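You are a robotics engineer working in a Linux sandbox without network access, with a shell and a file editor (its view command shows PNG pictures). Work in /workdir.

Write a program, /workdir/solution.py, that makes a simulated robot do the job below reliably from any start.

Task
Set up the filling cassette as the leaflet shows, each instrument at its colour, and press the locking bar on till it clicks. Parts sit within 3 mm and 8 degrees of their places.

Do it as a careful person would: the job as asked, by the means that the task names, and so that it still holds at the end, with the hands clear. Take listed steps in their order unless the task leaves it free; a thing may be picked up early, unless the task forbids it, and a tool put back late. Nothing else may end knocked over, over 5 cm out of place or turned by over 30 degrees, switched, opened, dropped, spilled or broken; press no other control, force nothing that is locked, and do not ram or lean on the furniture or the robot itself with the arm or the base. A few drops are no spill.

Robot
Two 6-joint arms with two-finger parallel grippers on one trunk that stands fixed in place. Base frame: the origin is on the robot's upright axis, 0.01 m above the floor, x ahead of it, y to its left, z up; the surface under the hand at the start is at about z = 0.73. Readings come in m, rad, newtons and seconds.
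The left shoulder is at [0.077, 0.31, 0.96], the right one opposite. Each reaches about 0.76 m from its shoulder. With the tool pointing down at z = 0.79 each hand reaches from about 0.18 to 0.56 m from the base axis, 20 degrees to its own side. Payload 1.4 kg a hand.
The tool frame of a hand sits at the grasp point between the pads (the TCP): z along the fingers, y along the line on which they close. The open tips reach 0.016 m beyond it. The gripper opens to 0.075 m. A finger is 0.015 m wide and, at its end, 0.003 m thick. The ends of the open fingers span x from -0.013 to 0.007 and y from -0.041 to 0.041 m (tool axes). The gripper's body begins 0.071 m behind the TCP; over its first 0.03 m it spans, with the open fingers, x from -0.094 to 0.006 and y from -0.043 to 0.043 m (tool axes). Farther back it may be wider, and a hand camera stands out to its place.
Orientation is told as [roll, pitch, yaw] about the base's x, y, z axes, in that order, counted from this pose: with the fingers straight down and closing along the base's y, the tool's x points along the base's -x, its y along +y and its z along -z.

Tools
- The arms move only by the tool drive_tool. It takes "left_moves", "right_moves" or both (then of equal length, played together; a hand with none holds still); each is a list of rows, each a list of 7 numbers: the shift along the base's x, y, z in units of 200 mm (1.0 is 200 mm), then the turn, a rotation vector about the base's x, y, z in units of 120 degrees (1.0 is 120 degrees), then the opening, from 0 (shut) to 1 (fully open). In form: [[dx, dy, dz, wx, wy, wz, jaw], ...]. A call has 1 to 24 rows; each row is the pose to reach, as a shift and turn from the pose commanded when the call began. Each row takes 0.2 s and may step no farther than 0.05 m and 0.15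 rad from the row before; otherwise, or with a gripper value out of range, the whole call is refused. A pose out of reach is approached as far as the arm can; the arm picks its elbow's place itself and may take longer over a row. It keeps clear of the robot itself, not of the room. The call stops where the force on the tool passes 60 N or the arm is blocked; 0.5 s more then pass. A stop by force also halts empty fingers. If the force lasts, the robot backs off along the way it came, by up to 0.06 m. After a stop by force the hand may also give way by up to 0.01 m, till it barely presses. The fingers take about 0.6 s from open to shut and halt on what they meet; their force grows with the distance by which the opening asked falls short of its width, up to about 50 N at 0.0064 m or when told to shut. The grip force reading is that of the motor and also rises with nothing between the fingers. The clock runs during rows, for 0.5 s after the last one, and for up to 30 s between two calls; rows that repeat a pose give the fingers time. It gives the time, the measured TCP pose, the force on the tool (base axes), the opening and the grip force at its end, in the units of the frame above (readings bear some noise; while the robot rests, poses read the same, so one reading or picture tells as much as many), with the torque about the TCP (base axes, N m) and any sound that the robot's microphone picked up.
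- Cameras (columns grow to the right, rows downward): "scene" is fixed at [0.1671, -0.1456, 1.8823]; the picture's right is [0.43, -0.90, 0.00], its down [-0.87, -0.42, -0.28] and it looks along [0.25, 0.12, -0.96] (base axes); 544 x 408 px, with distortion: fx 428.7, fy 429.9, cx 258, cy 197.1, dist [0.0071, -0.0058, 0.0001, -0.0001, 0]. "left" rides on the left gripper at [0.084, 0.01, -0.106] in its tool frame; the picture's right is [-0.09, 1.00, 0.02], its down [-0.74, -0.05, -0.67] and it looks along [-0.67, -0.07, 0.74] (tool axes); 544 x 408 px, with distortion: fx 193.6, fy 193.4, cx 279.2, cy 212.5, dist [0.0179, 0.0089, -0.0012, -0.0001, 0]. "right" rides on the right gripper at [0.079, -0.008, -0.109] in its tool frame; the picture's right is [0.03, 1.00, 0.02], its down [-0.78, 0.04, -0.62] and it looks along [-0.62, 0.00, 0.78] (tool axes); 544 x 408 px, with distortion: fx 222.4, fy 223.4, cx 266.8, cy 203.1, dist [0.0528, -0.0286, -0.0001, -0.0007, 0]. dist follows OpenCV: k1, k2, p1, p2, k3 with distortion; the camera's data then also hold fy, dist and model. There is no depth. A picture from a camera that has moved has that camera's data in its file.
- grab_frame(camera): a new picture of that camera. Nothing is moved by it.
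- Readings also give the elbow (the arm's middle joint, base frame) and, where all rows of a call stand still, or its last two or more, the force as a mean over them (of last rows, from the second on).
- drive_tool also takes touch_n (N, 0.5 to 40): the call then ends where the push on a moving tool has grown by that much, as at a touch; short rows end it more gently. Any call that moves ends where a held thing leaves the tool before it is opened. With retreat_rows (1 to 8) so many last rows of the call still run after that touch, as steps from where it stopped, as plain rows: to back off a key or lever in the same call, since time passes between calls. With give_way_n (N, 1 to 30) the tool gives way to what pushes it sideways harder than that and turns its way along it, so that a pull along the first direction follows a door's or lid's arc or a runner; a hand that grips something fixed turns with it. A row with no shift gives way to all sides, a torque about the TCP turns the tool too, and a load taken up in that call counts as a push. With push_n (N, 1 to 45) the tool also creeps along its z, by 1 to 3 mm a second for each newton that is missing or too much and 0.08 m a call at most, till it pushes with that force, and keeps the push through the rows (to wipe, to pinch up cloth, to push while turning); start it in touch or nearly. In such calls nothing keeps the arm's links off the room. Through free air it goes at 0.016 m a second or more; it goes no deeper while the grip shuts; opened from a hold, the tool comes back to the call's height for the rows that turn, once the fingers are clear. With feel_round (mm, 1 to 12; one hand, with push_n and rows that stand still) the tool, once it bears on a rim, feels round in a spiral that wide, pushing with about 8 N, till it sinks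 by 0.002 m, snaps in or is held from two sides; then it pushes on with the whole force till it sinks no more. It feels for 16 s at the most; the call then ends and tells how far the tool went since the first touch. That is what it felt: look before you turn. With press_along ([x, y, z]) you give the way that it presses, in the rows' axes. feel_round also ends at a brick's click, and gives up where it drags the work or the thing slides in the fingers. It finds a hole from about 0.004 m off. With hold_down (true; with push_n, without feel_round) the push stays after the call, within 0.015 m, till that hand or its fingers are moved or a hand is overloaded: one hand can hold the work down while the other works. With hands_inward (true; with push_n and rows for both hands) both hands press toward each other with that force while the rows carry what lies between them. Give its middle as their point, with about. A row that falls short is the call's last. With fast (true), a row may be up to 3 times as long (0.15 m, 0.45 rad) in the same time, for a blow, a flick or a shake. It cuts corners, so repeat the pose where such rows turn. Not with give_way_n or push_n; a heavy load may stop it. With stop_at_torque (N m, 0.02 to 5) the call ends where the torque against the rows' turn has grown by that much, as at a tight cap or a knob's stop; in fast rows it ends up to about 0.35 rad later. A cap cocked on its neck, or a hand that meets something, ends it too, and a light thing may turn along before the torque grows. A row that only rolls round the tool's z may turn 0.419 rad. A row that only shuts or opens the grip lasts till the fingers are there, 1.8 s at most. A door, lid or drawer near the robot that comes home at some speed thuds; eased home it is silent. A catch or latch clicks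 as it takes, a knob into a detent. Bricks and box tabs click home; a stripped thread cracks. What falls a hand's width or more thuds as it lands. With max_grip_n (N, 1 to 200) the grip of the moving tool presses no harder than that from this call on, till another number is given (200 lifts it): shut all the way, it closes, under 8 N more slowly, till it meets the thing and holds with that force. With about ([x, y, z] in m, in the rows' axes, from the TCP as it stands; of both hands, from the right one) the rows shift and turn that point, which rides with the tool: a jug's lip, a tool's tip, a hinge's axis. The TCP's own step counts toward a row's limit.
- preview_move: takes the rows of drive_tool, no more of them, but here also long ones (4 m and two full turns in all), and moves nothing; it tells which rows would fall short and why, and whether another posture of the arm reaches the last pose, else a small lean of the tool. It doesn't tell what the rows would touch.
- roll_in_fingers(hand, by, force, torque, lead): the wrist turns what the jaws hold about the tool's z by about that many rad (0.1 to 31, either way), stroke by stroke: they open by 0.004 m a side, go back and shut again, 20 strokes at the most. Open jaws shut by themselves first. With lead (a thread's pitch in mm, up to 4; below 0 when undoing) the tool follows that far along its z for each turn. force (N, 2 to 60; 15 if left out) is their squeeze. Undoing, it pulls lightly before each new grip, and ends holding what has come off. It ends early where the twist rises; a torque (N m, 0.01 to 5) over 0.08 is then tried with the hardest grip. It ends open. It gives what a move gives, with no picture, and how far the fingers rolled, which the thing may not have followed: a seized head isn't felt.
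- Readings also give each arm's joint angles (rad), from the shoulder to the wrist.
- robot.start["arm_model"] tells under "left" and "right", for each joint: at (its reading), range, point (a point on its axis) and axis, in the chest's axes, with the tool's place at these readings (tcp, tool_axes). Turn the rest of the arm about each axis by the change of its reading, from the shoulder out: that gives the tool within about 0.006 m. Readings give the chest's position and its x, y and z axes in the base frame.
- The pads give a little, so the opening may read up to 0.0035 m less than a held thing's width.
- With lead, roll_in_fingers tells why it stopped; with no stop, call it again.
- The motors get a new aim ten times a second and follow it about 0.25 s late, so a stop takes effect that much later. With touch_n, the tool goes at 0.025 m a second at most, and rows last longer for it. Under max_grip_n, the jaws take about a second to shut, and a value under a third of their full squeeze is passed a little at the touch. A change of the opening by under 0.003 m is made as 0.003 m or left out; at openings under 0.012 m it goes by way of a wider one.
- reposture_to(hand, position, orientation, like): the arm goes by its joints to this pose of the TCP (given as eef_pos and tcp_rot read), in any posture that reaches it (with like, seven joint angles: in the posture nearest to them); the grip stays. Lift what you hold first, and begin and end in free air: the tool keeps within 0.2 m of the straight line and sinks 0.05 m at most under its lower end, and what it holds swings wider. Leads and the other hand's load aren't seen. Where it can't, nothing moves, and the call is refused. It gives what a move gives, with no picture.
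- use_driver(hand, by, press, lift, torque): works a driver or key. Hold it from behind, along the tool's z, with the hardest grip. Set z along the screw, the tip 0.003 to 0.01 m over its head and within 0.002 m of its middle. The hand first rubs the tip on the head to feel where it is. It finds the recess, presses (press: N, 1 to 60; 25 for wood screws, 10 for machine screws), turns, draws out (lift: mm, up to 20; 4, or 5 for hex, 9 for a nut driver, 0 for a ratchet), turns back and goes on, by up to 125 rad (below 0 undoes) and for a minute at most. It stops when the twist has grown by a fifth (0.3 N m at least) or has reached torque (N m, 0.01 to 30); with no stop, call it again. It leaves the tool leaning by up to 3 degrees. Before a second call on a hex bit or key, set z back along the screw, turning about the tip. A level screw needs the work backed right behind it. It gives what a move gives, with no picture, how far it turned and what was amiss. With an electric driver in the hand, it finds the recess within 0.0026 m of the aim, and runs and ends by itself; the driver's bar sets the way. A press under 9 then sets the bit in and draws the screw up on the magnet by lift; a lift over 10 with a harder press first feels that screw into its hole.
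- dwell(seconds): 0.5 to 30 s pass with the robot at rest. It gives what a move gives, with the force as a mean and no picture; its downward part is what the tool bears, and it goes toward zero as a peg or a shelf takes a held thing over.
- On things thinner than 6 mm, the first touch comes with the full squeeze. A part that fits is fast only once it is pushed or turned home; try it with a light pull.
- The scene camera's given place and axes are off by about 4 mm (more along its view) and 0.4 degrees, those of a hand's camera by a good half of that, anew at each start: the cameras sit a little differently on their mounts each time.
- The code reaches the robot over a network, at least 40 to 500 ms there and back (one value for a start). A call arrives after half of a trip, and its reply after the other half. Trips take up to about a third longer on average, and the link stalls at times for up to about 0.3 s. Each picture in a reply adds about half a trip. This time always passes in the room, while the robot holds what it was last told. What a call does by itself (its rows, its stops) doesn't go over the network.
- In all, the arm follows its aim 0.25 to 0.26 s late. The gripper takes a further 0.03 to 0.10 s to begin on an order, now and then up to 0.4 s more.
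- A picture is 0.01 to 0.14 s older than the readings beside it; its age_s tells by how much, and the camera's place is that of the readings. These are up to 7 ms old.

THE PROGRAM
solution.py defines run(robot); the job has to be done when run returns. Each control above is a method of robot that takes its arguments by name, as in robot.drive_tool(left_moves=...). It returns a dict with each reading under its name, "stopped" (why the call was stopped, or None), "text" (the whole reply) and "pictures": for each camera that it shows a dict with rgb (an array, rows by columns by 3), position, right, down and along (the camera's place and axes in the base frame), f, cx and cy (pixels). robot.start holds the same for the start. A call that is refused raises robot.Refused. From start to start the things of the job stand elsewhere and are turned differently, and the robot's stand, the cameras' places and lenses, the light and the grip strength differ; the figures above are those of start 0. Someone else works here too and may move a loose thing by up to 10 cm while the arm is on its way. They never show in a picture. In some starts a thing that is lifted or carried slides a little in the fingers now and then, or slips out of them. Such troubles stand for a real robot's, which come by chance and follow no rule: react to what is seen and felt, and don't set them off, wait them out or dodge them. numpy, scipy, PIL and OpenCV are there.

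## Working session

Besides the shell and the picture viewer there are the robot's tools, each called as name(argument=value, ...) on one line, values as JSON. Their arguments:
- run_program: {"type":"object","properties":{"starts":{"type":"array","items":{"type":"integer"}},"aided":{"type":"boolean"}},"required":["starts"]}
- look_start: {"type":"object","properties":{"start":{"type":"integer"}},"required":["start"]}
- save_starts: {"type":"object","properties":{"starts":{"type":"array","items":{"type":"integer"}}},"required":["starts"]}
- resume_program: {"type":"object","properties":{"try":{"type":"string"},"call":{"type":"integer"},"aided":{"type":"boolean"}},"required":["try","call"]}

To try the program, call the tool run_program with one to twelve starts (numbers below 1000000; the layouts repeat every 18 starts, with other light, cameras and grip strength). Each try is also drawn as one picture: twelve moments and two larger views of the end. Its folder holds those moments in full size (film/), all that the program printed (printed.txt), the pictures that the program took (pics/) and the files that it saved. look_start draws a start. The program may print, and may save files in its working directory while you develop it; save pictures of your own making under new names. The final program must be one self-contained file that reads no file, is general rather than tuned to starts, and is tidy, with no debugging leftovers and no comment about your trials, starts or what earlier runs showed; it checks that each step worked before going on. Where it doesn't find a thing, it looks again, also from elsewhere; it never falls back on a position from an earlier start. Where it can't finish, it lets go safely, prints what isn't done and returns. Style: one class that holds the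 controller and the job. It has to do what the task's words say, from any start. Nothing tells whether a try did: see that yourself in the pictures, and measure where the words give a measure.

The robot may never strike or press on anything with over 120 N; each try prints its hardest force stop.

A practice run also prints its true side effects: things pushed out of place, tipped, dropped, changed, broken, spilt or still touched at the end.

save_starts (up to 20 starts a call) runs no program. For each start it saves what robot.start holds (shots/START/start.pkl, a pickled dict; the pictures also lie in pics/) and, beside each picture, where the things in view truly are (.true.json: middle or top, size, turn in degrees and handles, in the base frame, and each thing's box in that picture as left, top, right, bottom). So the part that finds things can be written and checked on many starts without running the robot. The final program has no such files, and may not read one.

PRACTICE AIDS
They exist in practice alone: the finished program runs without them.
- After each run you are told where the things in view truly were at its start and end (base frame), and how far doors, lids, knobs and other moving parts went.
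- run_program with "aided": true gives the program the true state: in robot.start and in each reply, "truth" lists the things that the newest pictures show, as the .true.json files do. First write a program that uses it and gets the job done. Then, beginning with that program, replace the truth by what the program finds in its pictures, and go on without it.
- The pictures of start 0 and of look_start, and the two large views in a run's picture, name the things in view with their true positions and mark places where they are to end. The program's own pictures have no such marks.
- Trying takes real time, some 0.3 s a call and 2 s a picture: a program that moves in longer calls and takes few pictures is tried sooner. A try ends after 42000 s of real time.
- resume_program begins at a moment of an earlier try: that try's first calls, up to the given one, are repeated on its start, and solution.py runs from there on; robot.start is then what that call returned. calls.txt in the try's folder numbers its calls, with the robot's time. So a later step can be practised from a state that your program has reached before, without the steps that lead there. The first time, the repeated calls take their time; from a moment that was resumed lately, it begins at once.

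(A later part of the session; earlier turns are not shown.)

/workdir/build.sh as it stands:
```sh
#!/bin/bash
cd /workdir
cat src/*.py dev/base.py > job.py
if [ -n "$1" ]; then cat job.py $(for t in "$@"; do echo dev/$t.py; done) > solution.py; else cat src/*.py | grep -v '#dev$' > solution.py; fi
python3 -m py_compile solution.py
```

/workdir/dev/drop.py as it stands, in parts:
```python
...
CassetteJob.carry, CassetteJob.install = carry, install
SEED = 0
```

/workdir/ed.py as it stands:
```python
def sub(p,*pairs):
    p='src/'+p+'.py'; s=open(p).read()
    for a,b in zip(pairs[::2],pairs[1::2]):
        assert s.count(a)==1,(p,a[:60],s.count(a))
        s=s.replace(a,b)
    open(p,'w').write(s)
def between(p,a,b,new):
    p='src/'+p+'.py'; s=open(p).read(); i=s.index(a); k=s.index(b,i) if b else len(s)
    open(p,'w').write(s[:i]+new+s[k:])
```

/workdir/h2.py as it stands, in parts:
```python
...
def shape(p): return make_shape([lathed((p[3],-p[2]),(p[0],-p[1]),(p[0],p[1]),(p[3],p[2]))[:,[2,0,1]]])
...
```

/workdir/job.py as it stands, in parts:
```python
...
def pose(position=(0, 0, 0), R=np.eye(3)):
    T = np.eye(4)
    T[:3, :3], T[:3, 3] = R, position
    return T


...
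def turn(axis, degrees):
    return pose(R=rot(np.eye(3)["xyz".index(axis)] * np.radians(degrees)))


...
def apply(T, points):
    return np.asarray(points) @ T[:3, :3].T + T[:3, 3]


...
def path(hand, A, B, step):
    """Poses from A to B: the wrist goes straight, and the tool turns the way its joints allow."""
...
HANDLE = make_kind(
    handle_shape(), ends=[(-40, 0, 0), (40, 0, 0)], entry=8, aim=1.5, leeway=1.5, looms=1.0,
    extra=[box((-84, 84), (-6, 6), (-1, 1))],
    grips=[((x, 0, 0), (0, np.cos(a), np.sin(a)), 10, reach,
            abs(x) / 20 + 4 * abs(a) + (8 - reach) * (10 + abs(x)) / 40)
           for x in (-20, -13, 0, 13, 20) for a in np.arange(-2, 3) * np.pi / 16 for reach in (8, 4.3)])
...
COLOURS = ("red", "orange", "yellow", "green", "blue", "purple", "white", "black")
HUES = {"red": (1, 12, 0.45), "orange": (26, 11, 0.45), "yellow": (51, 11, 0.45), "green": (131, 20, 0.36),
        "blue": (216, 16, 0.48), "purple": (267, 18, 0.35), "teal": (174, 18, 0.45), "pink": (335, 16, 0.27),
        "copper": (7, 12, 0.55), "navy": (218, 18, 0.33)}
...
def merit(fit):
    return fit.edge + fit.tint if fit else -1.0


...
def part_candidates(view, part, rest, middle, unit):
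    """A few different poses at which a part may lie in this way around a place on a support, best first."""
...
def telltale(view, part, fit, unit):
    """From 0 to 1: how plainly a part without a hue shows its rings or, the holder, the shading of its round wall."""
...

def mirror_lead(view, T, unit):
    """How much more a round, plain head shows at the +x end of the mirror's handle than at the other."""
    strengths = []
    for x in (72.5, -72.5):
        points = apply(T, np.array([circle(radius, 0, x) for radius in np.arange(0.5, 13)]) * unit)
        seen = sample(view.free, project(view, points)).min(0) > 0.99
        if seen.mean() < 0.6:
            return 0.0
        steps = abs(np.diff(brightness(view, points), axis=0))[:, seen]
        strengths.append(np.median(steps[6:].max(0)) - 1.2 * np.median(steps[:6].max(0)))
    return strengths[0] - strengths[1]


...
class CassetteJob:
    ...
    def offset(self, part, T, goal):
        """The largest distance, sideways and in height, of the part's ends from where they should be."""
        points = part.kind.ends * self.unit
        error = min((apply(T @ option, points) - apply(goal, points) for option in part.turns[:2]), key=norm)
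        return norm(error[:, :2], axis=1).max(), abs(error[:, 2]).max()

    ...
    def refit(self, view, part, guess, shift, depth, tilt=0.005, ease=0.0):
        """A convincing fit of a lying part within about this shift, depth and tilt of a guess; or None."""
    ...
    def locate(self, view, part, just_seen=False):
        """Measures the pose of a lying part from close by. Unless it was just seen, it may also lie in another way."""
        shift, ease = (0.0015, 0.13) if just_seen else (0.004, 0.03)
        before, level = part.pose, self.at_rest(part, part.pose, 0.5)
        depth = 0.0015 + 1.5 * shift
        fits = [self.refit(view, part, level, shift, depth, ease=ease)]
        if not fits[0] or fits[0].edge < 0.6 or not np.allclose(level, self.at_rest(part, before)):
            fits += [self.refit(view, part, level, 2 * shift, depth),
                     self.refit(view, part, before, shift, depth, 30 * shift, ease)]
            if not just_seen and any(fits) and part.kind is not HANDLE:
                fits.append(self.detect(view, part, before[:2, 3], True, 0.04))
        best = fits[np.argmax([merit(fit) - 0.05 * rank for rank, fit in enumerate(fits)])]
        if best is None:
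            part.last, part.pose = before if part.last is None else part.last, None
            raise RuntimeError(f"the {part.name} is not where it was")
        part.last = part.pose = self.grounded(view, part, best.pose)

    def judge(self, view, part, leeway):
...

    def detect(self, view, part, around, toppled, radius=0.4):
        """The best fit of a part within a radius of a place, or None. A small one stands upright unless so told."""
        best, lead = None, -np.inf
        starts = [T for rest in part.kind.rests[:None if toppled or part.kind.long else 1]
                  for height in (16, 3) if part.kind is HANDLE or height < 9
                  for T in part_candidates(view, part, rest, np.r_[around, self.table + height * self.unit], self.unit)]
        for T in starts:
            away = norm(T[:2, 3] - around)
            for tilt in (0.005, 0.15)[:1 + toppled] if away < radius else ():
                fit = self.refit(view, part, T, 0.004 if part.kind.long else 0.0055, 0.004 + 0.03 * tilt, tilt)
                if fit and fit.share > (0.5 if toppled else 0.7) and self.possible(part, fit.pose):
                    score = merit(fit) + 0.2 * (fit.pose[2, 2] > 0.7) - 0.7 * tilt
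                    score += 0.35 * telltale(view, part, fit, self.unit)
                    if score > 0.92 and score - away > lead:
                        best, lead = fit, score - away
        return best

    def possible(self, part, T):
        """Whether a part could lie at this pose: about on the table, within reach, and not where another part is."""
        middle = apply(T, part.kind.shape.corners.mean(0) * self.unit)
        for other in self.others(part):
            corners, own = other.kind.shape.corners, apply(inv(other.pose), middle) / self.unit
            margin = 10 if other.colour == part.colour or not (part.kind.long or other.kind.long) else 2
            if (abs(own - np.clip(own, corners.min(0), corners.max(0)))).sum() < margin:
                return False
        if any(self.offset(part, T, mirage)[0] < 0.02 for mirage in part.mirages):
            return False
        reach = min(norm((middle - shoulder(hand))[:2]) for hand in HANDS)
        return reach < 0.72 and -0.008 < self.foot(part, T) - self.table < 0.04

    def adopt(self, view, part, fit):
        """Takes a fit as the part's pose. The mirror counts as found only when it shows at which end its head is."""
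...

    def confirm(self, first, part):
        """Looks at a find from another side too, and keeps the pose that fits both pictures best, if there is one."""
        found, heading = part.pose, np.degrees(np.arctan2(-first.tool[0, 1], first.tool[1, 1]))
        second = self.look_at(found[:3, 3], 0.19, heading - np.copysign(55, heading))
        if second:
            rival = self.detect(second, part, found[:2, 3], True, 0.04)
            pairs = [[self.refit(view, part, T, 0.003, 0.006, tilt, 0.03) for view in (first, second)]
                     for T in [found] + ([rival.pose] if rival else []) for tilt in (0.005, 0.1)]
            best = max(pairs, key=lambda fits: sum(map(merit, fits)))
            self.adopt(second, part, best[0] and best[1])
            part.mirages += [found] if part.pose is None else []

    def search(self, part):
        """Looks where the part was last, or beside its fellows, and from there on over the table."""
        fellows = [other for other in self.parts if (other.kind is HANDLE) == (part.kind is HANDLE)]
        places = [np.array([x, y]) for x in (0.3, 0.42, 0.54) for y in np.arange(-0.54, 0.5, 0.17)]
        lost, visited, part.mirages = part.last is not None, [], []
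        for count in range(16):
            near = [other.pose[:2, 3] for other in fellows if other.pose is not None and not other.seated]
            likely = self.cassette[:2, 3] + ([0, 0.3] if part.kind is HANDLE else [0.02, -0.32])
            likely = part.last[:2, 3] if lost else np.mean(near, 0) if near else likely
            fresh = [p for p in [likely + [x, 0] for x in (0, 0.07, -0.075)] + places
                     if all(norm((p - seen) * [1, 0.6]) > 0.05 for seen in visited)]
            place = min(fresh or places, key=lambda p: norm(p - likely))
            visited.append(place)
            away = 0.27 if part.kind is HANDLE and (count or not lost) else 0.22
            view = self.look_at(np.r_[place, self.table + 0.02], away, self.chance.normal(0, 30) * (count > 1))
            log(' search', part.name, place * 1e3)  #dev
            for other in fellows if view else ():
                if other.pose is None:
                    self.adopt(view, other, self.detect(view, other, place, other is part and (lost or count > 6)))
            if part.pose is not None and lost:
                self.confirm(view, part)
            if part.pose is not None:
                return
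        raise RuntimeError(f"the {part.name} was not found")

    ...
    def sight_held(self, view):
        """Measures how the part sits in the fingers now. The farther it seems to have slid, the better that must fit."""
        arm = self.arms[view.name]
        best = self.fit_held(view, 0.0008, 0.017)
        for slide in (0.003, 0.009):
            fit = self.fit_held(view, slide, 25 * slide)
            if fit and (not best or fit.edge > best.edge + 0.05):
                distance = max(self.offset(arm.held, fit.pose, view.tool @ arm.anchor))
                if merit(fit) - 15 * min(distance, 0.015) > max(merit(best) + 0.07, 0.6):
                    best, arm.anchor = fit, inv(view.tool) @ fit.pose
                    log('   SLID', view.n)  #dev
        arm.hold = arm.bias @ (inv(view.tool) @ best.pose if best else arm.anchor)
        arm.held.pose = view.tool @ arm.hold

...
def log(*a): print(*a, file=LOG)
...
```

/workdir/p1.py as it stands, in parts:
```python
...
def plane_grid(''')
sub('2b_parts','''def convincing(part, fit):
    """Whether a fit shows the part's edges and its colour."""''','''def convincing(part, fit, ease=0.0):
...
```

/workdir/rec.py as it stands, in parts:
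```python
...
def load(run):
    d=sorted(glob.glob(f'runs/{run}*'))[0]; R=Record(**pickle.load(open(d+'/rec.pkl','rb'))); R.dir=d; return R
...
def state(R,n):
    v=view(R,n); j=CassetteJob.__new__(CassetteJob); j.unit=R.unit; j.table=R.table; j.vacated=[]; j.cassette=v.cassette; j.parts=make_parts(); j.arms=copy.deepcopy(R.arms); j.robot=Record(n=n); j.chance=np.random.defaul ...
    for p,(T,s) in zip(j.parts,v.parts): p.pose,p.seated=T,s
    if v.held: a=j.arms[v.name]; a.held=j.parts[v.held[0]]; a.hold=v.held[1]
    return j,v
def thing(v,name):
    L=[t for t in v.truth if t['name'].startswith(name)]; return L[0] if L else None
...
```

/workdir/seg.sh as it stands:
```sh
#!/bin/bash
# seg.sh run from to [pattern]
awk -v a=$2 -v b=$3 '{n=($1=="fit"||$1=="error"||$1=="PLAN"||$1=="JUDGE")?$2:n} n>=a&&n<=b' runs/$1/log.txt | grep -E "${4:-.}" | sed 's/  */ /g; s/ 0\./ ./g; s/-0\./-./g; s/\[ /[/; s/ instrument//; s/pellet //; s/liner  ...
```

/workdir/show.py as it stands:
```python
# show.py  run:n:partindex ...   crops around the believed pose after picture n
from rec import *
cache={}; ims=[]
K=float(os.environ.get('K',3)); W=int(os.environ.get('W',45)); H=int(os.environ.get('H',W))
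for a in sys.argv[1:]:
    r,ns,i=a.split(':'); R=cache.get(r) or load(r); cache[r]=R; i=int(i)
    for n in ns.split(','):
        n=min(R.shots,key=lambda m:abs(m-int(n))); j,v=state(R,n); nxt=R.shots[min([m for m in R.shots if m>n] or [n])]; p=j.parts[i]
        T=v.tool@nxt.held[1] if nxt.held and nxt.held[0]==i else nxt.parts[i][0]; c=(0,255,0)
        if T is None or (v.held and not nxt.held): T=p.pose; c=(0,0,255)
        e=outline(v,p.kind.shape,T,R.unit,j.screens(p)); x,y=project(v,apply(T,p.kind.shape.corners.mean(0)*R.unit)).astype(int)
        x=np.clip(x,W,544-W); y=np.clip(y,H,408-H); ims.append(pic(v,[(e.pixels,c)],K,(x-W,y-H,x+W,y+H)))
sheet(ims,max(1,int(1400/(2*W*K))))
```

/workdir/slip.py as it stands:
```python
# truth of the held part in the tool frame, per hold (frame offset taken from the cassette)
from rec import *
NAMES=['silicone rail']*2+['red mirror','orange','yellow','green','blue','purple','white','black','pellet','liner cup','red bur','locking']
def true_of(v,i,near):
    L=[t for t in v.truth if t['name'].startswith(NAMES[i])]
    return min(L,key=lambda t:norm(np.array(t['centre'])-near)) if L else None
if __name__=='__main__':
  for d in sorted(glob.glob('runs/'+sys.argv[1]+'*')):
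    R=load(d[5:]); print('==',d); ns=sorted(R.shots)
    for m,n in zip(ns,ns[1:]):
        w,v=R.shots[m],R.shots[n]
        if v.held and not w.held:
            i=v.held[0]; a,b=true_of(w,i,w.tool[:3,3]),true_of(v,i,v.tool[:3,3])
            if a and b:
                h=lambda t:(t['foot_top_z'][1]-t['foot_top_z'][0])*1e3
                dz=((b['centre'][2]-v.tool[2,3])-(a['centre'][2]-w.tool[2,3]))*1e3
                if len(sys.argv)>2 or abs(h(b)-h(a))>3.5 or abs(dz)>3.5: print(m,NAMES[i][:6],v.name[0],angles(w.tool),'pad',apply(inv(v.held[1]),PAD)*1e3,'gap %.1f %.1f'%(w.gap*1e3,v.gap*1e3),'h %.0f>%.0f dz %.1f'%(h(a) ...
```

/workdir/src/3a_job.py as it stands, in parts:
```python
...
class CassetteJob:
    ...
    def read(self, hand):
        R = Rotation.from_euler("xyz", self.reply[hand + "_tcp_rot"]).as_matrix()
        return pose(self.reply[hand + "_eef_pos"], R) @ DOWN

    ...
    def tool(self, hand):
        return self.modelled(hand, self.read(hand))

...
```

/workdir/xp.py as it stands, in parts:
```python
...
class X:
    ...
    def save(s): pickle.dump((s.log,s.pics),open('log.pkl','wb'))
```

```bash
cd /workdir && cat > b12.py <<'EOF'
# table of all possible fits in the benchmark
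from slip import *
from multiprocessing import Pool
import job
cv2.setNumThreads(1)
B=pickle.load(open('b1.pkl','rb'))
def one(k):
    o=B[k]; j,v=state(o['R'],o['n']); p=j.parts[o['i']]; t=true_of(v,o['i'],np.r_[o['aim'],.75]); out=[]; refit=j.refit
    mid=p.kind.shape.corners.mean(0)*j.unit; c=thing(v,'filling'); off=np.r_[v.cassette[:2,3]-c['centre'][:2],0] if c else np.zeros(3)
    def spy(view,part,T,s,d,tilt):
        f=refit(view,part,T,s,d,tilt)
        if f and f.share>.5 and j.possible(p,f.pose):
            d=norm((apply(f.pose,mid)-t['centre']-off)[:2])*1e3 if t else 999
            out.append((k,o['i'],d,f.edge,f.tint,f.fill,f.share,f.pose[2,2],tilt,telltale(v,p,f,j.unit),norm(T[:2,3]-o['aim']),norm(f.pose[:3,3]-v.camera[:3,3]),o.get('first',0),abs(np.cos(np.radians(t['tilt']))-f.pose[2,2]) if t else 9,*f.pose.ravel()))
        return f
    j.refit=spy; j.detect(v,p,o['aim'],not o.get('first')); return out
with Pool(2) as P: r=sum(P.map(one,[k for k,o in enumerate(B) if o['i'] in (8,9,10)],1),[])
np.save('b12.npy',np.array(r))
EOF
cat > b13.py <<'EOF'
import numpy as np,sys
np.set_printoptions(precision=2,suppress=True,linewidth=200)
r=np.load('b12.npy'); k,i,d,e,t,f,sh,z,tilt,tell,away,rng,first,dz=r.T[:14]
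for part in (8,9,10):
    good=(d<np.where(first,30,18))&((dz<.4)|(part<10)); ghost=d>65
    s=e+t+.2*(z>.7)-.7*tilt+.35*tell
    for name,m in (('true',good),('ghost',ghost)):
        rows=[np.flatnonzero(m&(k==x))[s[m&(k==x)].argmax()] for x in np.unique(k[m&(i==part)])]
        rows=sorted(rows,key=lambda a:s[a]*(1 if name=='true' else -1))
        print(part,name,len(rows),'scores',s[rows][:22])
        for a in rows[:5]: print('    %d e%.2f t%.2f f%.2f sh%.1f z%.1f tell%.2f rng%.2f aw%.2f'%(k[a],e[a],t[a],f[a],sh[a],z[a],tell[a],rng[a],away[a]),'first'*int(first[a]))
EOF
OMP_NUM_THREADS=1 python3 b12.py; python3 b13.py
```

```text
8 true 77 scores [1.04 1.1  1.1  1.15 1.18 1.23 1.24 1.24 1.24 1.25 1.27 1.28 1.28 1.3  1.31 1.32 1.33 1.34 1.34 1.34 1.34 1.36]
    320 e0.48 t0.24 f0.78 sh1.0 z1.0 tell0.36 rng0.35 aw0.11 
    313 e0.49 t0.25 f0.78 sh1.0 z1.0 tell0.46 rng0.35 aw0.12 
    183 e0.37 t0.23 f0.56 sh1.0 z1.0 tell0.86 rng0.33 aw0.07 
    96 e0.40 t0.28 f0.77 sh0.9 z1.0 tell0.77 rng0.31 aw0.11 
    345 e0.42 t0.21 f0.74 sh1.0 z1.0 tell1.00 rng0.30 aw0.10 first
8 ghost 19 scores [1.19 1.15 1.14 1.12 1.12 1.06 1.01 0.99 0.98 0.96 0.96 0.9  0.87 0.86 0.86 0.84 0.84 0.82 0.76]
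    73 e0.51 t0.24 f0.39 sh0.5 z1.0 tell0.96 rng0.27 aw0.00 
    59 e0.45 t0.18 f0.66 sh1.0 z1.0 tell0.93 rng0.30 aw0.13 first
    61 e0.42 t0.18 f0.63 sh1.0 z1.0 tell1.00 rng0.28 aw0.06 
    411 e0.50 t0.15 f0.79 sh0.9 z1.0 tell0.81 rng0.32 aw0.11 first
    56 e0.42 t0.15 f0.73 sh1.0 z1.0 tell1.00 rng0.33 aw0.11 first
9 true 32 scores [1.3  1.32 1.33 1.36 1.37 1.37 1.38 1.44 1.45 1.47 1.5  1.5  1.5  1.51 1.51 1.56 1.58 1.58 1.58 1.6  1.65 1.67]
    294 e0.50 t0.25 f0.71 sh1.0 z1.0 tell1.00 rng0.25 aw0.09 
    87 e0.52 t0.26 f0.66 sh1.0 z1.0 tell1.00 rng0.27 aw0.06 first
    376 e0.48 t0.29 f0.72 sh1.0 z1.0 tell1.00 rng0.32 aw0.08 first
    285 e0.50 t0.31 f0.72 sh1.0 z1.0 tell1.00 rng0.28 aw0.02 first
    126 e0.55 t0.28 f0.65 sh0.9 z1.0 tell1.00 rng0.23 aw0.01 
9 ghost 40 scores [1.19 1.14 1.12 1.12 1.11 1.09 1.09 1.07 1.06 1.03 1.02 1.01 1.01 1.01 1.01 1.   0.99 0.97 0.96 0.95 0.94 0.93]
    33 e0.45 t0.19 f0.54 sh0.9 z1.0 tell1.00 rng0.25 aw0.07 
    189 e0.42 t0.17 f0.43 sh0.9 z1.0 tell1.00 rng0.27 aw0.16 
    35 e0.38 t0.20 f0.53 sh0.8 z1.0 tell1.00 rng0.23 aw0.03 
    192 e0.41 t0.16 f0.44 sh0.9 z1.0 tell1.00 rng0.27 aw0.16 
    32 e0.46 t0.20 f0.55 sh0.9 z1.0 tell0.73 rng0.25 aw0.07 
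10 true 37 scores [0.77 0.77 0.81 0.85 0.89 0.91 0.95 0.96 1.   1.04 1.05 1.05 1.06 1.06 1.06 1.08 1.08 1.11 1.13 1.13 1.17 1.18]
    129 e0.49 t0.03 f0.83 sh1.0 z-1.0 tell1.00 rng0.26 aw0.12 
    127 e0.47 t0.08 f0.88 sh1.0 z-1.0 tell0.95 rng0.22 aw0.05 
    349 e0.46 t0.06 f0.83 sh1.0 z1.0 tell0.27 rng0.32 aw0.14 first
    128 e0.39 t0.11 f0.91 sh1.0 z-1.0 tell1.00 rng0.19 aw0.06 
    130 e0.43 t0.12 f0.92 sh0.6 z-1.0 tell1.00 rng0.24 aw0.13 
10 ghost 53 scores [1.03 1.02 1.02 1.   1.   0.99 0.99 0.98 0.95 0.95 0.94 0.93 0.93 0.91 0.9  0.87 0.86 0.86 0.83 0.8  0.79 0.78]
    298 e0.61 t0.07 f0.88 sh0.7 z-0.0 tell1.00 rng0.30 aw0.12 
    328 e0.35 t0.12 f0.88 sh1.0 z1.0 tell1.00 rng0.23 aw0.10 
    45 e0.53 t0.14 f0.94 sh0.5 z0.0 tell1.00 rng0.17 aw0.09 
    296 e0.60 t0.06 f0.86 sh0.6 z-0.0 tell1.00 rng0.35 aw0.18 
    329 e0.35 t0.11 f0.88 sh1.0 z1.0 tell0.97 rng0.21 aw0.03 
```

```bash
cd /workdir && cat > p2.py <<'EOF'
from ed import *
sub('2b_parts','''def mirror_lead''','''def credit(view, part, fit, unit):
    """Above zero for a fit that is likelier the part than something that only looks like it."""
    if fit is None:
        return -1.0
    stance = (0.0, 0.2, 0.1)[round(fit.pose[2, 2])]
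    return merit(fit) + stance + 0.35 * telltale(view, part, fit, unit) - (1.2 if part.colour in COLOURS[6:] else 1.0)


def mirror_lead''')
between('3b_job','    def detect(','    def possible(','''    def detect(self, view, part, around, thorough, radius=0.4):
        """The best fit of a part within a radius of a place, or None; if thorough, also a toppled or doubtful one."""
        best, lead = None, -np.inf
        heights = self.table + np.array([16, 3] if part.kind is HANDLE else [5]) * self.unit
        starts = [T for rest in part.kind.rests[:None if thorough or part.kind.long else 1] for height in heights
                  for T in part_candidates(view, part, rest, np.r_[around, height], self.unit)]
        for T in starts:
            away = norm(T[:2, 3] - around)
            for tilt in (0.005, 0.15)[:1 + thorough] if away < radius else ():
                fit = self.refit(view, part, T, 0.004 if part.kind.long else 0.0055, 0.004 + 0.03 * tilt, tilt)
                if fit and fit.share > (0.5 if thorough else 0.7) and self.possible(part, fit.pose):
                    score = credit(view, part, fit, self.unit) - 0.7 * tilt
                    score -= 0.1 * sum(norm((fit.pose - mirage)[:2, 3]) < 0.025 for mirage in part.mirages)
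                    if score > -0.2 * thorough and score - away > lead:
                        best, lead = fit, score - away
        return best

''')
sub('3b_job','''        if any(self.offset(part, T, mirage)[0] < 0.02 for mirage in part.mirages):
            return False
''','',
'''            best = max(pairs, key=lambda fits: sum(map(merit, fits)))
            self.adopt(second, part, best[0] and best[1])
            part.mirages += [found] if part.pose is None else []
''','''            credits = [credit(first, part, a, self.unit) + credit(second, part, b, self.unit) for a, b in pairs]
            log('  confirm', second.n, np.round(credits, 2).tolist())  #dev
            self.adopt(second, part, pairs[np.argmax(credits)][1] if max(credits) > least else None)
        part.mirages += [] if part.colour in HUES else [found]
''','def confirm(self, first, part):','def confirm(self, first, part, least):',
'keeps the pose that fits both pictures best, if there is one.','keeps the pose with most credit in both, if that is enough.',
'lost, visited, part.mirages = part.last is not None, [], []','lost, visited = part.last is not None, []',
'''            for other in fellows if view else ():''','''            thorough = lost or count > 2
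            for other in fellows if view else ():''','other is part and (lost or count > 6)','other is part and thorough',
'''is not None and lost:
                self.confirm(view, part)''','''is not None and thorough:
                self.confirm(view, part, -0.15 - 0.01 * count)''',
'''        raise RuntimeError(f"the {part.name} was not found")''','''        part.mirages = []
        raise RuntimeError(f"the {part.name} was not found")''')
sub('3c_job','''        part.last = part.pose
        self.take_hold''','''        part.last, part.mirages = part.pose, []
        self.take_hold''','''                distance = max(self.offset(arm.held''','''                slid = max(self.offset(arm.held''','min(distance, 0.015)','min(slid, 0.015)')
EOF
python3 p2.py && sed -i 's/^SEED = 0/SEED = 100/' dev/drop.py && ./build.sh full drop && grep -n "distance" src/*.py | grep -v '"""' | cut -c1-150
```

```text
src/1a_geo.py:68:def distance(A, B, lever):
src/2b_parts.py:185:def either_side(image, distance, axis):
src/2b_parts.py:186:    return np.array([np.roll(image, side * distance, axis) for side in (-1, 1)])
src/3a_job.py:60:            short = "out of reach" in self.reply["text"] and distance(self.read(hand), batch[-1], 0.15) > 0.012
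src/3a_job.py:77:        arm.doubt = 1.0 if distance(self.read(hand), arm.command, 0.15) > 0.009 else arm.doubt
src/3c_job.py:23:            if distance(grasp, planned, 0.05) < 0.01 and np.isfinite(crowded):
src/3c_job.py:38:        if distance(grasp, planned, 0.04) > 0.0075:
```

run_program(starts=[19,21,23,38], aided=true)

```text
start 19: the program ran to its end; ended at 1504 s after 762 calls; force stops 0; side effects: none; picture: runs/017_start19/film.png
truly, at the start (base frame, m): filling cassette middle [0.45, 0.002, 0.751], turned -86.0 degrees; silicone rail middle [0.385, -0.34, 0.749], turned 97.0 degrees; silicone rail middle [0.416, -0.331, 0.749], turned -79.0 degrees; red mirror middle [0.427, 0.271, 0.754], turned -79.0 degrees; orange explorer middle [0.41, 0.362, 0.754], turned -79.0 degrees; yellow pocket probe middle [0.439, 0.211, 0.754], turned -79.0 degrees; green excavator middle [0.399, 0.421, 0.754], turned -79.0 degrees; blue plugger middle [0.416, 0.332, 0.754], turned -79.0 degrees; purple burnisher middle [0.433, 0.241, 0.754], turned -79.0 degrees; white liner applicator middle [0.405, 0.391, 0.754], turned -79.0 degrees; black composite paddle middle [0.422, 0.301, 0.754], turned -79.0 degrees; red bur stand middle [0.515, -0.25, 0.758], turned 154.0 degrees; liner cup middle [0.506, -0.304, 0.753], turned 144.0 degrees; pellet holder middle [0.529, -0.395, 0.756], turned 120.0 degrees; locking bar middle [0.471, -0.321, 0.749], turned 95.0 degrees; grey drying tray middle [0.419, 0.316, 0.746], turned -79.0 degrees
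truly, at the end (base frame, m): filling cassette middle [0.451, 0.002, 0.751], turned -86.0 degrees; silicone rail middle [0.407, 0.025, 0.749], turned 94.0 degrees; silicone rail middle [0.491, 0.031, 0.749], turned -86.0 degrees; red mirror middle [0.441, 0.123, 0.754], turned -86.0 degrees; orange explorer middle [0.443, 0.096, 0.754], turned -86.0 degrees; yellow pocket probe middle [0.446, 0.069, 0.754], turned -86.0 degrees; green excavator middle [0.448, 0.041, 0.754], turned 94.0 degrees; blue plugger middle [0.446, 0.162, 0.737], turned -85.0 degrees; purple burnisher middle [0.45, -0.013, 0.754], turned 94.0 degrees; white liner applicator middle [0.454, -0.041, 0.754], turned -86.0 degrees; black composite paddle middle [0.455, -0.068, 0.754], turned -86.0 degrees; red bur stand middle [0.517, -0.116, 0.758], turned -86.0 degrees; liner cup middle [0.456, -0.121, 0.753], turned 177.0 degrees; pellet holder middle [0.396, -0.126, 0.757], turned 167.0 degrees; locking bar middle [0.449, 0.027, 0.771], turned 94.0 degrees; grey drying tray middle [0.419, 0.316, 0.746], turned -79.0 degrees
The cassette is set up, and the locking bar has clicked.
real 1451 s, 762 calls, 255 pictures, not seated: ['blue instrument']

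start 21: the program ran to its end; ended at 1241 s after 644 calls; force stops 0; side effects: none; picture: runs/017_start21/film.png
truly, at the start (base frame, m): filling cassette middle [0.394, -0.124, 0.752], turned -91.0 degrees; silicone rail middle [0.289, -0.443, 0.75], turned 96.0 degrees; silicone rail middle [0.339, -0.434, 0.75], turned 101.0 degrees; red mirror middle [0.373, 0.153, 0.755], turned -84.0 degrees; orange explorer middle [0.363, 0.245, 0.755], turned -84.0 degrees; yellow pocket probe middle [0.38, 0.094, 0.755], turned -84.0 degrees; green excavator middle [0.357, 0.305, 0.755], turned -84.0 degrees; blue plugger middle [0.367, 0.215, 0.755], turned -84.0 degrees; purple burnisher middle [0.377, 0.124, 0.755], turned -84.0 degrees; white liner applicator middle [0.36, 0.275, 0.755], turned -84.0 degrees; black composite paddle middle [0.37, 0.184, 0.755], turned -84.0 degrees; red bur stand middle [0.438, -0.378, 0.76], turned 85.0 degrees; liner cup middle [0.429, -0.441, 0.754], turned 169.0 degrees; pellet holder middle [0.423, -0.504, 0.758], turned -104.0 degrees; locking bar middle [0.385, -0.449, 0.75], turned 92.0 degrees; cream fittings tray middle [0.371, -0.445, 0.739], turned -86.0 degrees
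truly, at the end (base frame, m): filling cassette middle [0.394, -0.124, 0.752], turned -91.0 degrees; silicone rail middle [0.352, -0.098, 0.75], turned 89.0 degrees; silicone rail middle [0.437, -0.099, 0.75], turned 89.0 degrees; red mirror middle [0.395, -0.003, 0.755], turned -91.0 degrees; orange explorer middle [0.395, -0.03, 0.755], turned -91.0 degrees; yellow pocket probe middle [0.395, -0.058, 0.755], turned -91.0 degrees; green excavator middle [0.395, -0.085, 0.755], turned -91.0 degrees; blue plugger middle [0.394, -0.112, 0.755], turned -91.0 degrees; purple burnisher middle [0.388, 0.037, 0.739], turned 91.0 degrees; white liner applicator middle [0.394, -0.168, 0.755], turned -91.0 degrees; black composite paddle middle [0.391, -0.194, 0.755], turned -91.0 degrees; red bur stand middle [0.449, -0.248, 0.76], turned -91.0 degrees; liner cup middle [0.388, -0.247, 0.754], turned 165.0 degrees; pellet holder middle [0.356, -0.364, 0.752], turned 6.0 degrees; locking bar middle [0.394, -0.099, 0.772], turned 89.0 degrees; cream fittings tray middle [0.371, -0.445, 0.739], turned -86.0 degrees
The cassette is set up, and the locking bar has clicked.
real 1292 s, 644 calls, 223 pictures, not seated: ['purple instrument', 'pellet holder']

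start 23: the program ran to its end; ended at 1082 s after 580 calls; force stops 0; side effects: none; picture: runs/017_start23/film.png
truly, at the start (base frame, m): filling cassette middle [0.414, 0.006, 0.761], turned -87.0 degrees; silicone rail middle [0.347, -0.31, 0.759], turned 95.0 degrees; silicone rail middle [0.394, -0.318, 0.759], turned -80.0 degrees; red mirror middle [0.45, 0.264, 0.765], turned -89.0 degrees; orange explorer middle [0.448, 0.354, 0.765], turned -89.0 degrees; yellow pocket probe middle [0.452, 0.204, 0.765], turned -89.0 degrees; green excavator middle [0.447, 0.413, 0.765], turned -89.0 degrees; blue plugger middle [0.451, 0.234, 0.765], turned -89.0 degrees; purple burnisher middle [0.449, 0.324, 0.765], turned -89.0 degrees; white liner applicator middle [0.448, 0.383, 0.765], turned -89.0 degrees; black composite paddle middle [0.45, 0.293, 0.765], turned -89.0 degrees; red bur stand middle [0.513, -0.244, 0.769], turned -58.0 degrees; liner cup middle [0.516, -0.322, 0.763], turned 93.0 degrees; pellet holder middle [0.534, -0.367, 0.767], turned 61.0 degrees; locking bar middle [0.465, -0.305, 0.757], turned 92.0 degrees; cream fittings tray middle [0.445, -0.309, 0.748], turned -84.0 degrees
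truly, at the end (base frame, m): filling cassette middle [0.414, 0.006, 0.761], turned -87.0 degrees; silicone rail middle [0.454, 0.032, 0.759], turned 93.0 degrees; silicone rail middle [0.371, 0.028, 0.759], turned -87.0 degrees; red mirror middle [0.407, 0.125, 0.764], turned -87.0 degrees; orange explorer middle [0.41, 0.098, 0.764], turned -87.0 degrees; yellow pocket probe middle [0.41, 0.071, 0.764], turned -87.0 degrees; green excavator middle [0.412, 0.043, 0.764], turned -87.0 degrees; blue plugger middle [0.412, 0.017, 0.764], turned -87.0 degrees; purple burnisher middle [0.414, -0.009, 0.764], turned -87.0 degrees; white liner applicator middle [0.415, -0.037, 0.764], turned -87.0 degrees; black composite paddle middle [0.417, -0.064, 0.764], turned -87.0 degrees; red bur stand middle [0.476, -0.112, 0.769], turned 93.0 degrees; liner cup middle [0.417, -0.114, 0.764], turned 170.0 degrees; pellet holder middle [0.531, -0.26, 0.761], turned -108.0 degrees; locking bar middle [0.412, 0.031, 0.781], turned 93.0 degrees; cream fittings tray middle [0.445, -0.311, 0.748], turned -84.0 degrees
The cassette is set up, and the locking bar has clicked.
real 1135 s, 580 calls, 193 pictures, not seated: ['pellet holder']

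start 38: the program ran to its end; ended at 1377 s after 689 calls; force stops 0; side effects: none; picture: runs/017_start38/film.png
truly, at the start (base frame, m): filling cassette middle [0.469, 0.002, 0.753], turned -81.0 degrees; silicone rail middle [0.466, -0.325, 0.752], turned 108.0 degrees; silicone rail middle [0.507, -0.329, 0.752], turned 116.0 degrees; red mirror middle [0.457, 0.268, 0.756], turned -103.0 degrees; orange explorer middle [0.475, 0.347, 0.756], turned -103.0 degrees; yellow pocket probe middle [0.446, 0.216, 0.756], turned -103.0 degrees; green excavator middle [0.487, 0.399, 0.756], turned -103.0 degrees; blue plugger middle [0.469, 0.32, 0.756], turned -103.0 degrees; purple burnisher middle [0.452, 0.242, 0.756], turned -103.0 degrees; white liner applicator middle [0.481, 0.372, 0.756], turned -103.0 degrees; black composite paddle middle [0.463, 0.293, 0.756], turned -103.0 degrees; red bur stand middle [0.563, -0.217, 0.761], turned -148.0 degrees; liner cup middle [0.566, -0.284, 0.756], turned 128.0 degrees; pellet holder middle [0.605, -0.368, 0.759], turned -99.0 degrees; locking bar middle [0.535, -0.305, 0.752], turned 111.0 degrees; cream fittings tray middle [0.52, -0.311, 0.742], turned -69.0 degrees
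truly, at the end (base frame, m): filling cassette middle [0.469, 0.002, 0.753], turned -81.0 degrees; silicone rail middle [0.429, 0.018, 0.752], turned 99.0 degrees; silicone rail middle [0.502, 0.03, 0.752], turned 99.0 degrees; red mirror middle [0.452, 0.107, 0.756], turned -80.0 degrees; orange explorer middle [0.455, 0.083, 0.756], turned -81.0 degrees; yellow pocket probe middle [0.459, 0.059, 0.756], turned 99.0 degrees; green excavator middle [0.462, 0.036, 0.756], turned -81.0 degrees; blue plugger middle [0.467, 0.012, 0.756], turned -81.0 degrees; purple burnisher middle [0.471, -0.012, 0.756], turned 99.0 degrees; white liner applicator middle [0.475, -0.036, 0.756], turned -81.0 degrees; black composite paddle middle [0.479, -0.059, 0.756], turned -81.0 degrees; red bur stand middle [0.537, -0.097, 0.76], turned -81.0 degrees; liner cup middle [0.484, -0.106, 0.755], turned 39.0 degrees; pellet holder middle [0.433, -0.153, 0.748], turned 102.0 degrees; locking bar middle [0.465, 0.024, 0.771], turned 100.0 degrees; cream fittings tray middle [0.52, -0.311, 0.742], turned -69.0 degrees
The cassette is set up, and the locking bar has clicked.
real 1333 s, 689 calls, 230 pictures, not seated: ['pellet holder']
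```

```bash
cd /workdir && python3 drops.py 017; grep -h -E "confirm" runs/017*/log.txt | wc -l
```

```text
== 017_start19
  242 blue i [-151 7 5] y1 t19 Sff!246no grip Sf!248no grip Sf!no grip Sf!no grip Sf!no grip Sf!no grip 
  ok: red yel gre pur whi! pel lin t165! bur t71! loc
== 017_start21
  283 purple [-153 -8 6] y2 t175 Sf!286no grip Sf!288no grip Sf!no grip Sf!no grip Sf!no grip Sf!no grip 
  374 pellet [229 -32 18] y97 t90 SfSffPPP!388not where SfSffPPP!402could not SfP!not where SffRR!not where SfP!not where SffR!not where 
  ok: rai rai yel blu bla lin! bur t90 loc
== 017_start23
  329 pellet [311 66 17] y156 t90 SSff!335no grip SSfSSffPPP!360not in SffP!not where SfP!not where SffPPP!not in SSfPPP!could not 
  ok: rai yel bla lin bur loc t90
== 017_start38
  437 pellet [158 -64 12] y3 t90 SfPPP!445not where SSff!451no grip SfP!not where SffPP!not in SfP!not where SfSSff!no grip 
  ok: rai red yel pur whi lin t90 bur loc
42
```

```bash
cd /workdir && ./seg.sh 017_start23 329 375 'found|confirm|PLAN|SETB|search|gap|grasp'; ./seg.sh 017_start23 345 358 'fit .* holder' | grep -v NO | head -40; K=4 W=40 python3 show.py 017_start23:333,335,345,347,349,351,353,356:10
```

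```text
 search holder [525.7 -280.4]
 found 333 holder [468.4 -308.2 758.9] [ . 1. -.]
 confirm 335 [0.2, -.04]
 found 335 holder [474.6 -308.1 758. ] [0. 1. .]
SETBACK 335 no grip brings the holder to its place
 search holder [474.6 -308.1]
 search holder [544.6 -308.1]
 found 339 holder [441.8 -312.7 759.7] [-. 1. .]
 confirm 341 [-.35, -1.1]
 search holder [399.6 -308.1]
 search holder [420. -200.]
 found 345 holder [349.3 -134.3 785.1] [ . . -1.]
 confirm 347 [0.05, .06, -.89, .23]
 found 347 holder [347.5 -118.7 757.7] [ .1 -. 1. ]
PLAN 347 holder right yaw 15 pitch 5 roll -3 > yaw 47 pitch 1 roll 0 cost .1 [-. -. 21.] 
PLAN 349 holder right yaw -14 pitch 10 roll 11 > yaw 48 pitch -4 roll 0 cost .2 [-.1 . 21.4] 
PLAN 351 holder right yaw 0 pitch 5 roll -4 > yaw 62 pitch -6 roll 1 cost .8 [-.1 . 21. ] 
 at grasp [-. .8 -.3 6. 1.2 1.9]
 gap -24.8 7.6
SETBACK 360 the holder is not in the fingers
 search holder [333.4 -123.9]
 found 365 holder [350.8 -124.5 757. ] [ .4 -.1 .9]
 confirm 367 [-.67, .51, .23, -.82]
 found 367 holder [351.7 -130.3 759.3] [0.2 .1 1. ]
PLAN 367 holder right yaw 14 pitch 10 roll 3 > yaw 48 pitch -1 roll 0 cost .1 [-. -. 21.5] 
SETBACK 369 the holder is not where it was
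 search holder [333.4 -123.9]
 found 371 holder [336.8 -121.8 748.3] [-. -. 1.]
PLAN 371 holder right yaw 15 pitch 0 roll -0 > yaw 47 pitch -0 roll 0 cost .8 [-. -. 25.6] 
SETBACK 373 the holder is not where it was
 search holder [333.4 -123.9]
 found 375 holder [351.4 -124.6 756.6] [ .4 -.1 .9]
 fit 345 holder [-1.4 -4.6 4.1 .6 -. . ] sh .88 e .30 t .13 f .90 
 fit 345 holder None
 fit 345 holder None
 fit 345 holder [-.4 1.2 1.8 .4 .9 -88.2] sh .78 e .47 t .11 f .91 
 fit 345 holder [-2.1 2.1 4.2 29.3 103.6 -82.3] sh .76 e .60 t .12 f .92 
 fit 345 holder None
 fit 345 holder None
 fit 345 holder [.5 .7 .3 -. .4 10.8] sh .38 e .49 t .00 f .80 
 fit 345 holder None
 fit 345 holder [-.3 -3.4 -2.7 -166. 102.9 35.9] sh .87 e .34 t .18 f .95 
 fit 345 holder [-7.1 1.5 -1.5 1.6 107.2 44.4] sh .27 e .50 t .07 f .88 
 fit 345 holder None
 fit 345 holder None
 fit 345 holder [-.4 3.2 1.8 .4 .9 -88.1] sh .78 e .47 t .10 f .90 
 fit 345 holder [-3.4 5.1 6.6 24.1 63.4 -88.3] sh .87 e .63 t .11 f .91 
 fit 345 holder None
 fit 345 holder None
 fit 345 holder [.7 3.5 1.2 -. .3 31.7] sh .33 e .44 t .07 f .87 
 fit 345 holder [.7 3.3 -4.9 12.9 62.8 34.9] sh .33 e .59 t -.00 f .80 
 fit 345 holder None
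 fit 345 holder [-2.5 -3.4 5.6 -167.2 129.2 -66.6] sh .91 e .36 t .15 f .95 
 fit 345 holder [-6.4 -.6 .1 -. .1 45.5] sh .31 e .46 t .02 f .82 
 fit 345 holder [-7. 2.9 .7 5.4 91.7 34.6] sh .30 e .48 t -.01 f .79 
 fit 345 holder [13.4 -6.7 4.5 .1 -.8 -. ] sh .65 e .56 t -.05 f .75 
 fit 345 holder [-.7 -2.3 3.2 .7 .6 . ] sh .88 e .49 t .07 f .88 
 fit 345 holder [-.7 -4.8 8.5 -22.1 52.3 -. ] sh .88 e .51 t .07 f .88 
 fit 345 holder [-2.2 2.8 -1.6 -93.1 106.3 . ] sh .43 e .40 t .08 f .88 
 fit 345 holder [.3 -7.8 -.3 -15.7 -3.7 -. ] sh .85 e .40 t .02 f .82 
 fit 347 holder [.4 .3 2.3 .3 .1 -. ] sh .98 e .42 t .14 f .88 
 fit 347 holder [-.5 -2.5 12.1 -78.4 -112.6 . ] sh 1.00 e .41 t .15 f .88 
 fit 347 holder [.8 . -. 34.5 -9.1 . ] sh .99 e .31 t .13 f .88 
 fit 347 holder [.1 .2 -1.5 -.1 . 46. ] sh 1.00 e .51 t -.06 f .74 
 fit 347 holder [1.6 -.6 -2. .3 -.5 . ] sh .92 e .53 t .07 f .88 
 fit 347 holder [-2.5 .6 8.3 -100.7 -72.3 . ] sh 1.00 e .57 t .07 f .88 
 fit 347 holder [1.8 -4.3 2.3 .3 . -. ] sh .99 e .44 t .07 f .88 
 fit 347 holder [2. -5. 5.1 102.7 32.1 . ] sh .99 e .42 t .07 f .88 
 fit 345 holder [.1 -1.3 3. .4 .3 . ] sh .88 e .48 t .07 f .88 
 fit 347 holder [-1.2 13.5 3.9 -.3 -.6 -. ] sh .99 e .53 t .07 f .88 
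 fit 345 holder [.1 -1.1 2.7 25.3 10.8 -. ] sh .88 e .48 t .07 f .88 
 fit 347 holder [-3.1 15.1 9.7 -242.3 -110.5 . ] sh 1.00 e .53 t .07 f .88 
```

View /workdir/v/a.png

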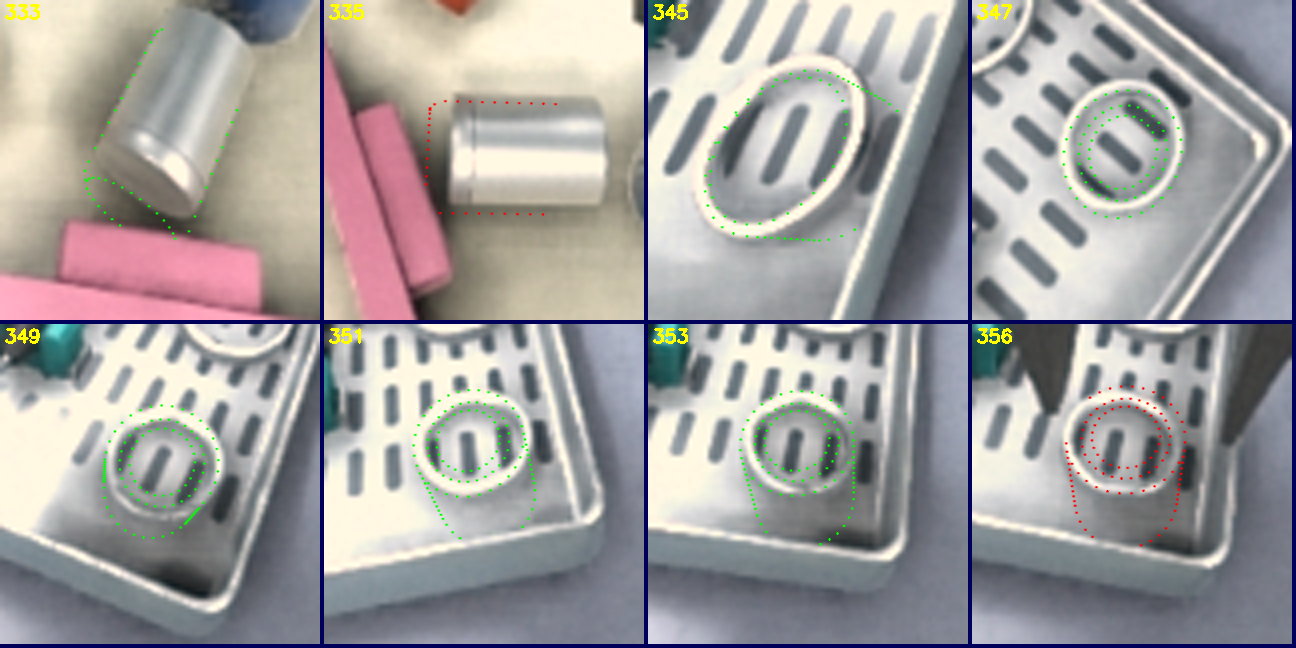

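```bash
cd /workdir && ./seg.sh 017_start21 374 420 'found|confirm|PLAN|SETB|gap|grasp' | cut -c1-70; ./seg.sh 017_start38 437 460 'found|confirm|PLAN|SETB|gap|grasp'| cut -c1-70; K=2.9 W=40 python3 show.py 017_start21:378,380,382,384,386,388,390,392,396,398,400,402:10 017_start38:439,441,443,445,449,451:10
```

```text
 found 376 holder [317.9 -252.3 745.7] [0.2 .3 .9]
 confirm 378 [-.93, -.95]
 found 380 holder [318.5 -252.6 744.6] [-.1 .2 1. ]
 confirm 382 [0.17, .16, -1.09, -.28]
 found 382 holder [309.9 -260.1 745.7] [-.1 .2 1. ]
PLAN 382 holder right yaw -75 pitch -5 roll -1 > yaw 44 pitch 9 roll 0
PLAN 384 holder right yaw 15 pitch 5 roll -0 > yaw 44 pitch 5 roll 0 c
PLAN 386 holder right yaw 15 pitch 0 roll 0 > yaw 44 pitch -0 roll 0 c
SETBACK 388 the holder is not where it was
 found 390 holder [346.2 -349.4 753.1] [-. 1. -.]
 confirm 392 [-1.0, -.95]
 found 394 holder [374. -247.1 745.4] [0.2 .1 1. ]
 confirm 396 [-.89, .1, -.15, -.09]
 found 396 holder [374.2 -252.1 745.5] [0.2 .3 .9]
PLAN 396 holder right yaw 88 pitch 10 roll -10 > yaw 59 pitch -9 roll 
PLAN 398 holder right yaw 17 pitch 15 roll 23 > yaw 44 pitch -2 roll 0
PLAN 400 holder right yaw 16 pitch 25 roll 18 > yaw 58 pitch -18 roll 
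SETBACK 402 the holder could not be measured
 found 404 holder [292.1 -267.7 740.9] [-. . 1.]
PLAN 404 holder right yaw 45 pitch 10 roll 0 > yaw -2 pitch 10 roll -0
SETBACK 406 the holder is not where it was
 found 408 holder [362.9 -252.1 778.1] [ .1 -.2 -1. ]
 confirm 410 [-.11, .03, -.94, -.98]
 found 410 holder [369.1 -244.3 780.9] [ .1 -.1 -1. ]
PLAN 410 holder right yaw -89 pitch 5 roll 6 > yaw -40 pitch 10 roll 5
PLAN 412 holder right yaw 92 pitch 15 roll -10 > yaw -5 pitch 5 roll -
SETBACK 415 the holder is not where it was
 found 417 holder [371.3 -248.8 740.8] [ . -. 1.]
PLAN 417 holder right yaw 75 pitch 0 roll -0 > yaw 44 pitch 0 roll 0 c
SETBACK 419 the holder is not where it was
 found 439 holder [425. -133.7 744.6] [0.2 .1 1. ]
PLAN 439 holder right yaw 45 pitch 10 roll -4 > yaw 21 pitch -1 roll 0
PLAN 441 holder right yaw -68 pitch 5 roll -0 > yaw 67 pitch 5 roll 0 
PLAN 443 holder right yaw 20 pitch 10 roll -19 > yaw 66 pitch 4 roll 0
SETBACK 445 the holder is not where it was
 found 449 holder [445. -169.3 749.3] [-. 1. -.]
 confirm 451 [0.45, .45, .44, .45]
 found 451 holder [445. -168.5 746.9] [-. 1. .]
SETBACK 451 no grip brings the holder to its place
 found 453 holder [406.2 -153.6 742. ] [ . -. 1.]
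PLAN 453 holder right yaw -45 pitch 10 roll -0 > yaw 67 pitch 10 roll 
SETBACK 455 the holder is not where it was
 found 457 holder [475.9 -128. 745.9] [0.4 . .9]
 confirm 459 [-.96, .15, -.97, -1.04]
 found 459 holder [483.7 -133.7 746.5] [0.4 .1 .9]
PLAN 459 holder right yaw 71 pitch 15 roll -24 > yaw 67 pitch 1 roll 0
```

View /workdir/v/a.png

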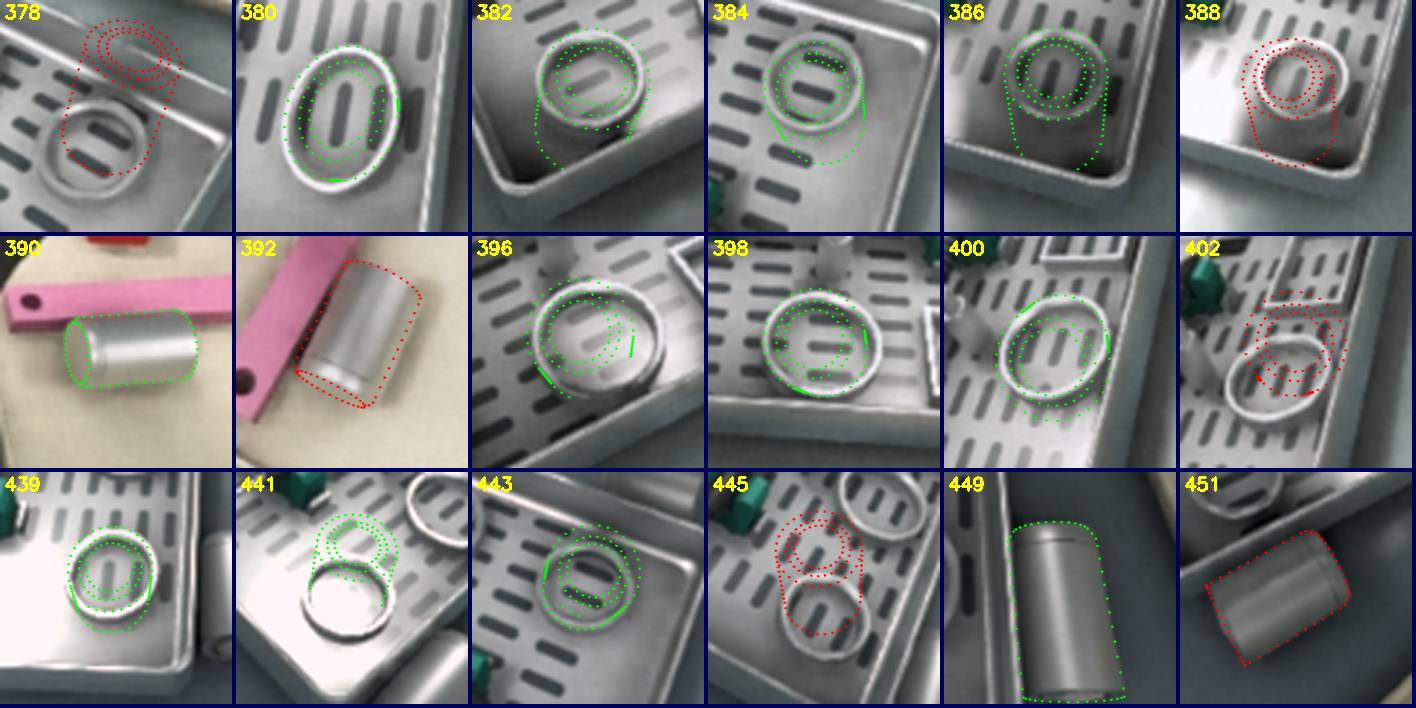

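```bash
cd /workdir && cat > w5.py <<'EOF'
from slip import *
for d in sorted(glob.glob('runs/0*')):
    if not os.path.exists(d+'/rec.pkl') or 'left the tool' not in open(d+'/log.txt').read(): continue
    try: R=load(d[5:])
    except Exception: continue
    for i,(nm,k,r) in enumerate(R.calls):
        if r['stopped'] and 'left the tool' in r['stopped']:
            n=i+1; w=R.shots[max(x for x in R.shots if x<n)]
            if not w.held: continue
            p=w.held[0]; near=np.array(r[w.name+'_eef_pos']); t=next((t for x in sorted(R.shots) if x>n and (t:=true_of(R.shots[x],p,near))),None); c=next(c_ for x in sorted(R.shots) if (c_:=thing(R.shots[x],"filling")))
            C=inv(pose(np.r_[c['centre'][:2],c['foot_top_z'][0]])@turn('z',c['yaw'])); a=true_of(w,p,w.tool[:3,3])
            f=lambda x:(apply(C,x)/R.unit).round().astype(int)
            print(d[5:],n,NAMES[p][:7],len(k[w.name+'_moves']),'from',a and f(a['centre']),'hand',f(near),'to',t and (f(t['centre']),int(t['yaw']-c['yaw'])%180,int(t['tilt'])))
EOF
python3 w5.py | sed 's/array//; s/  */ /g'; ./seg.sh 017_start21 390 392 'fit 39[02] pellet' | tail -5
```

```text
 fit 392 holder [9.7 3.8 -7.7 80.2 -209.4 -. ] sh .91 e .16 t .08 f .88 NO
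 fit 390 holder [-.3 .2 .4 1.1 .1 1.8] sh 1.00 e .54 t .11 f .91 
 fit 392 holder [3.8 -5. -6.7 .9 .1 83.5] sh 1.00 e .32 t .05 f .85 NO
 fit 390 holder [-1.2 .7 2.1 45.3 -3.1 20.2] sh 1.00 e .59 t .11 f .91 
 fit 392 holder [4.5 -3.4 -9.1 -135.6 -18.6 55.2] sh .92 e .13 t .06 f .86 NO
```

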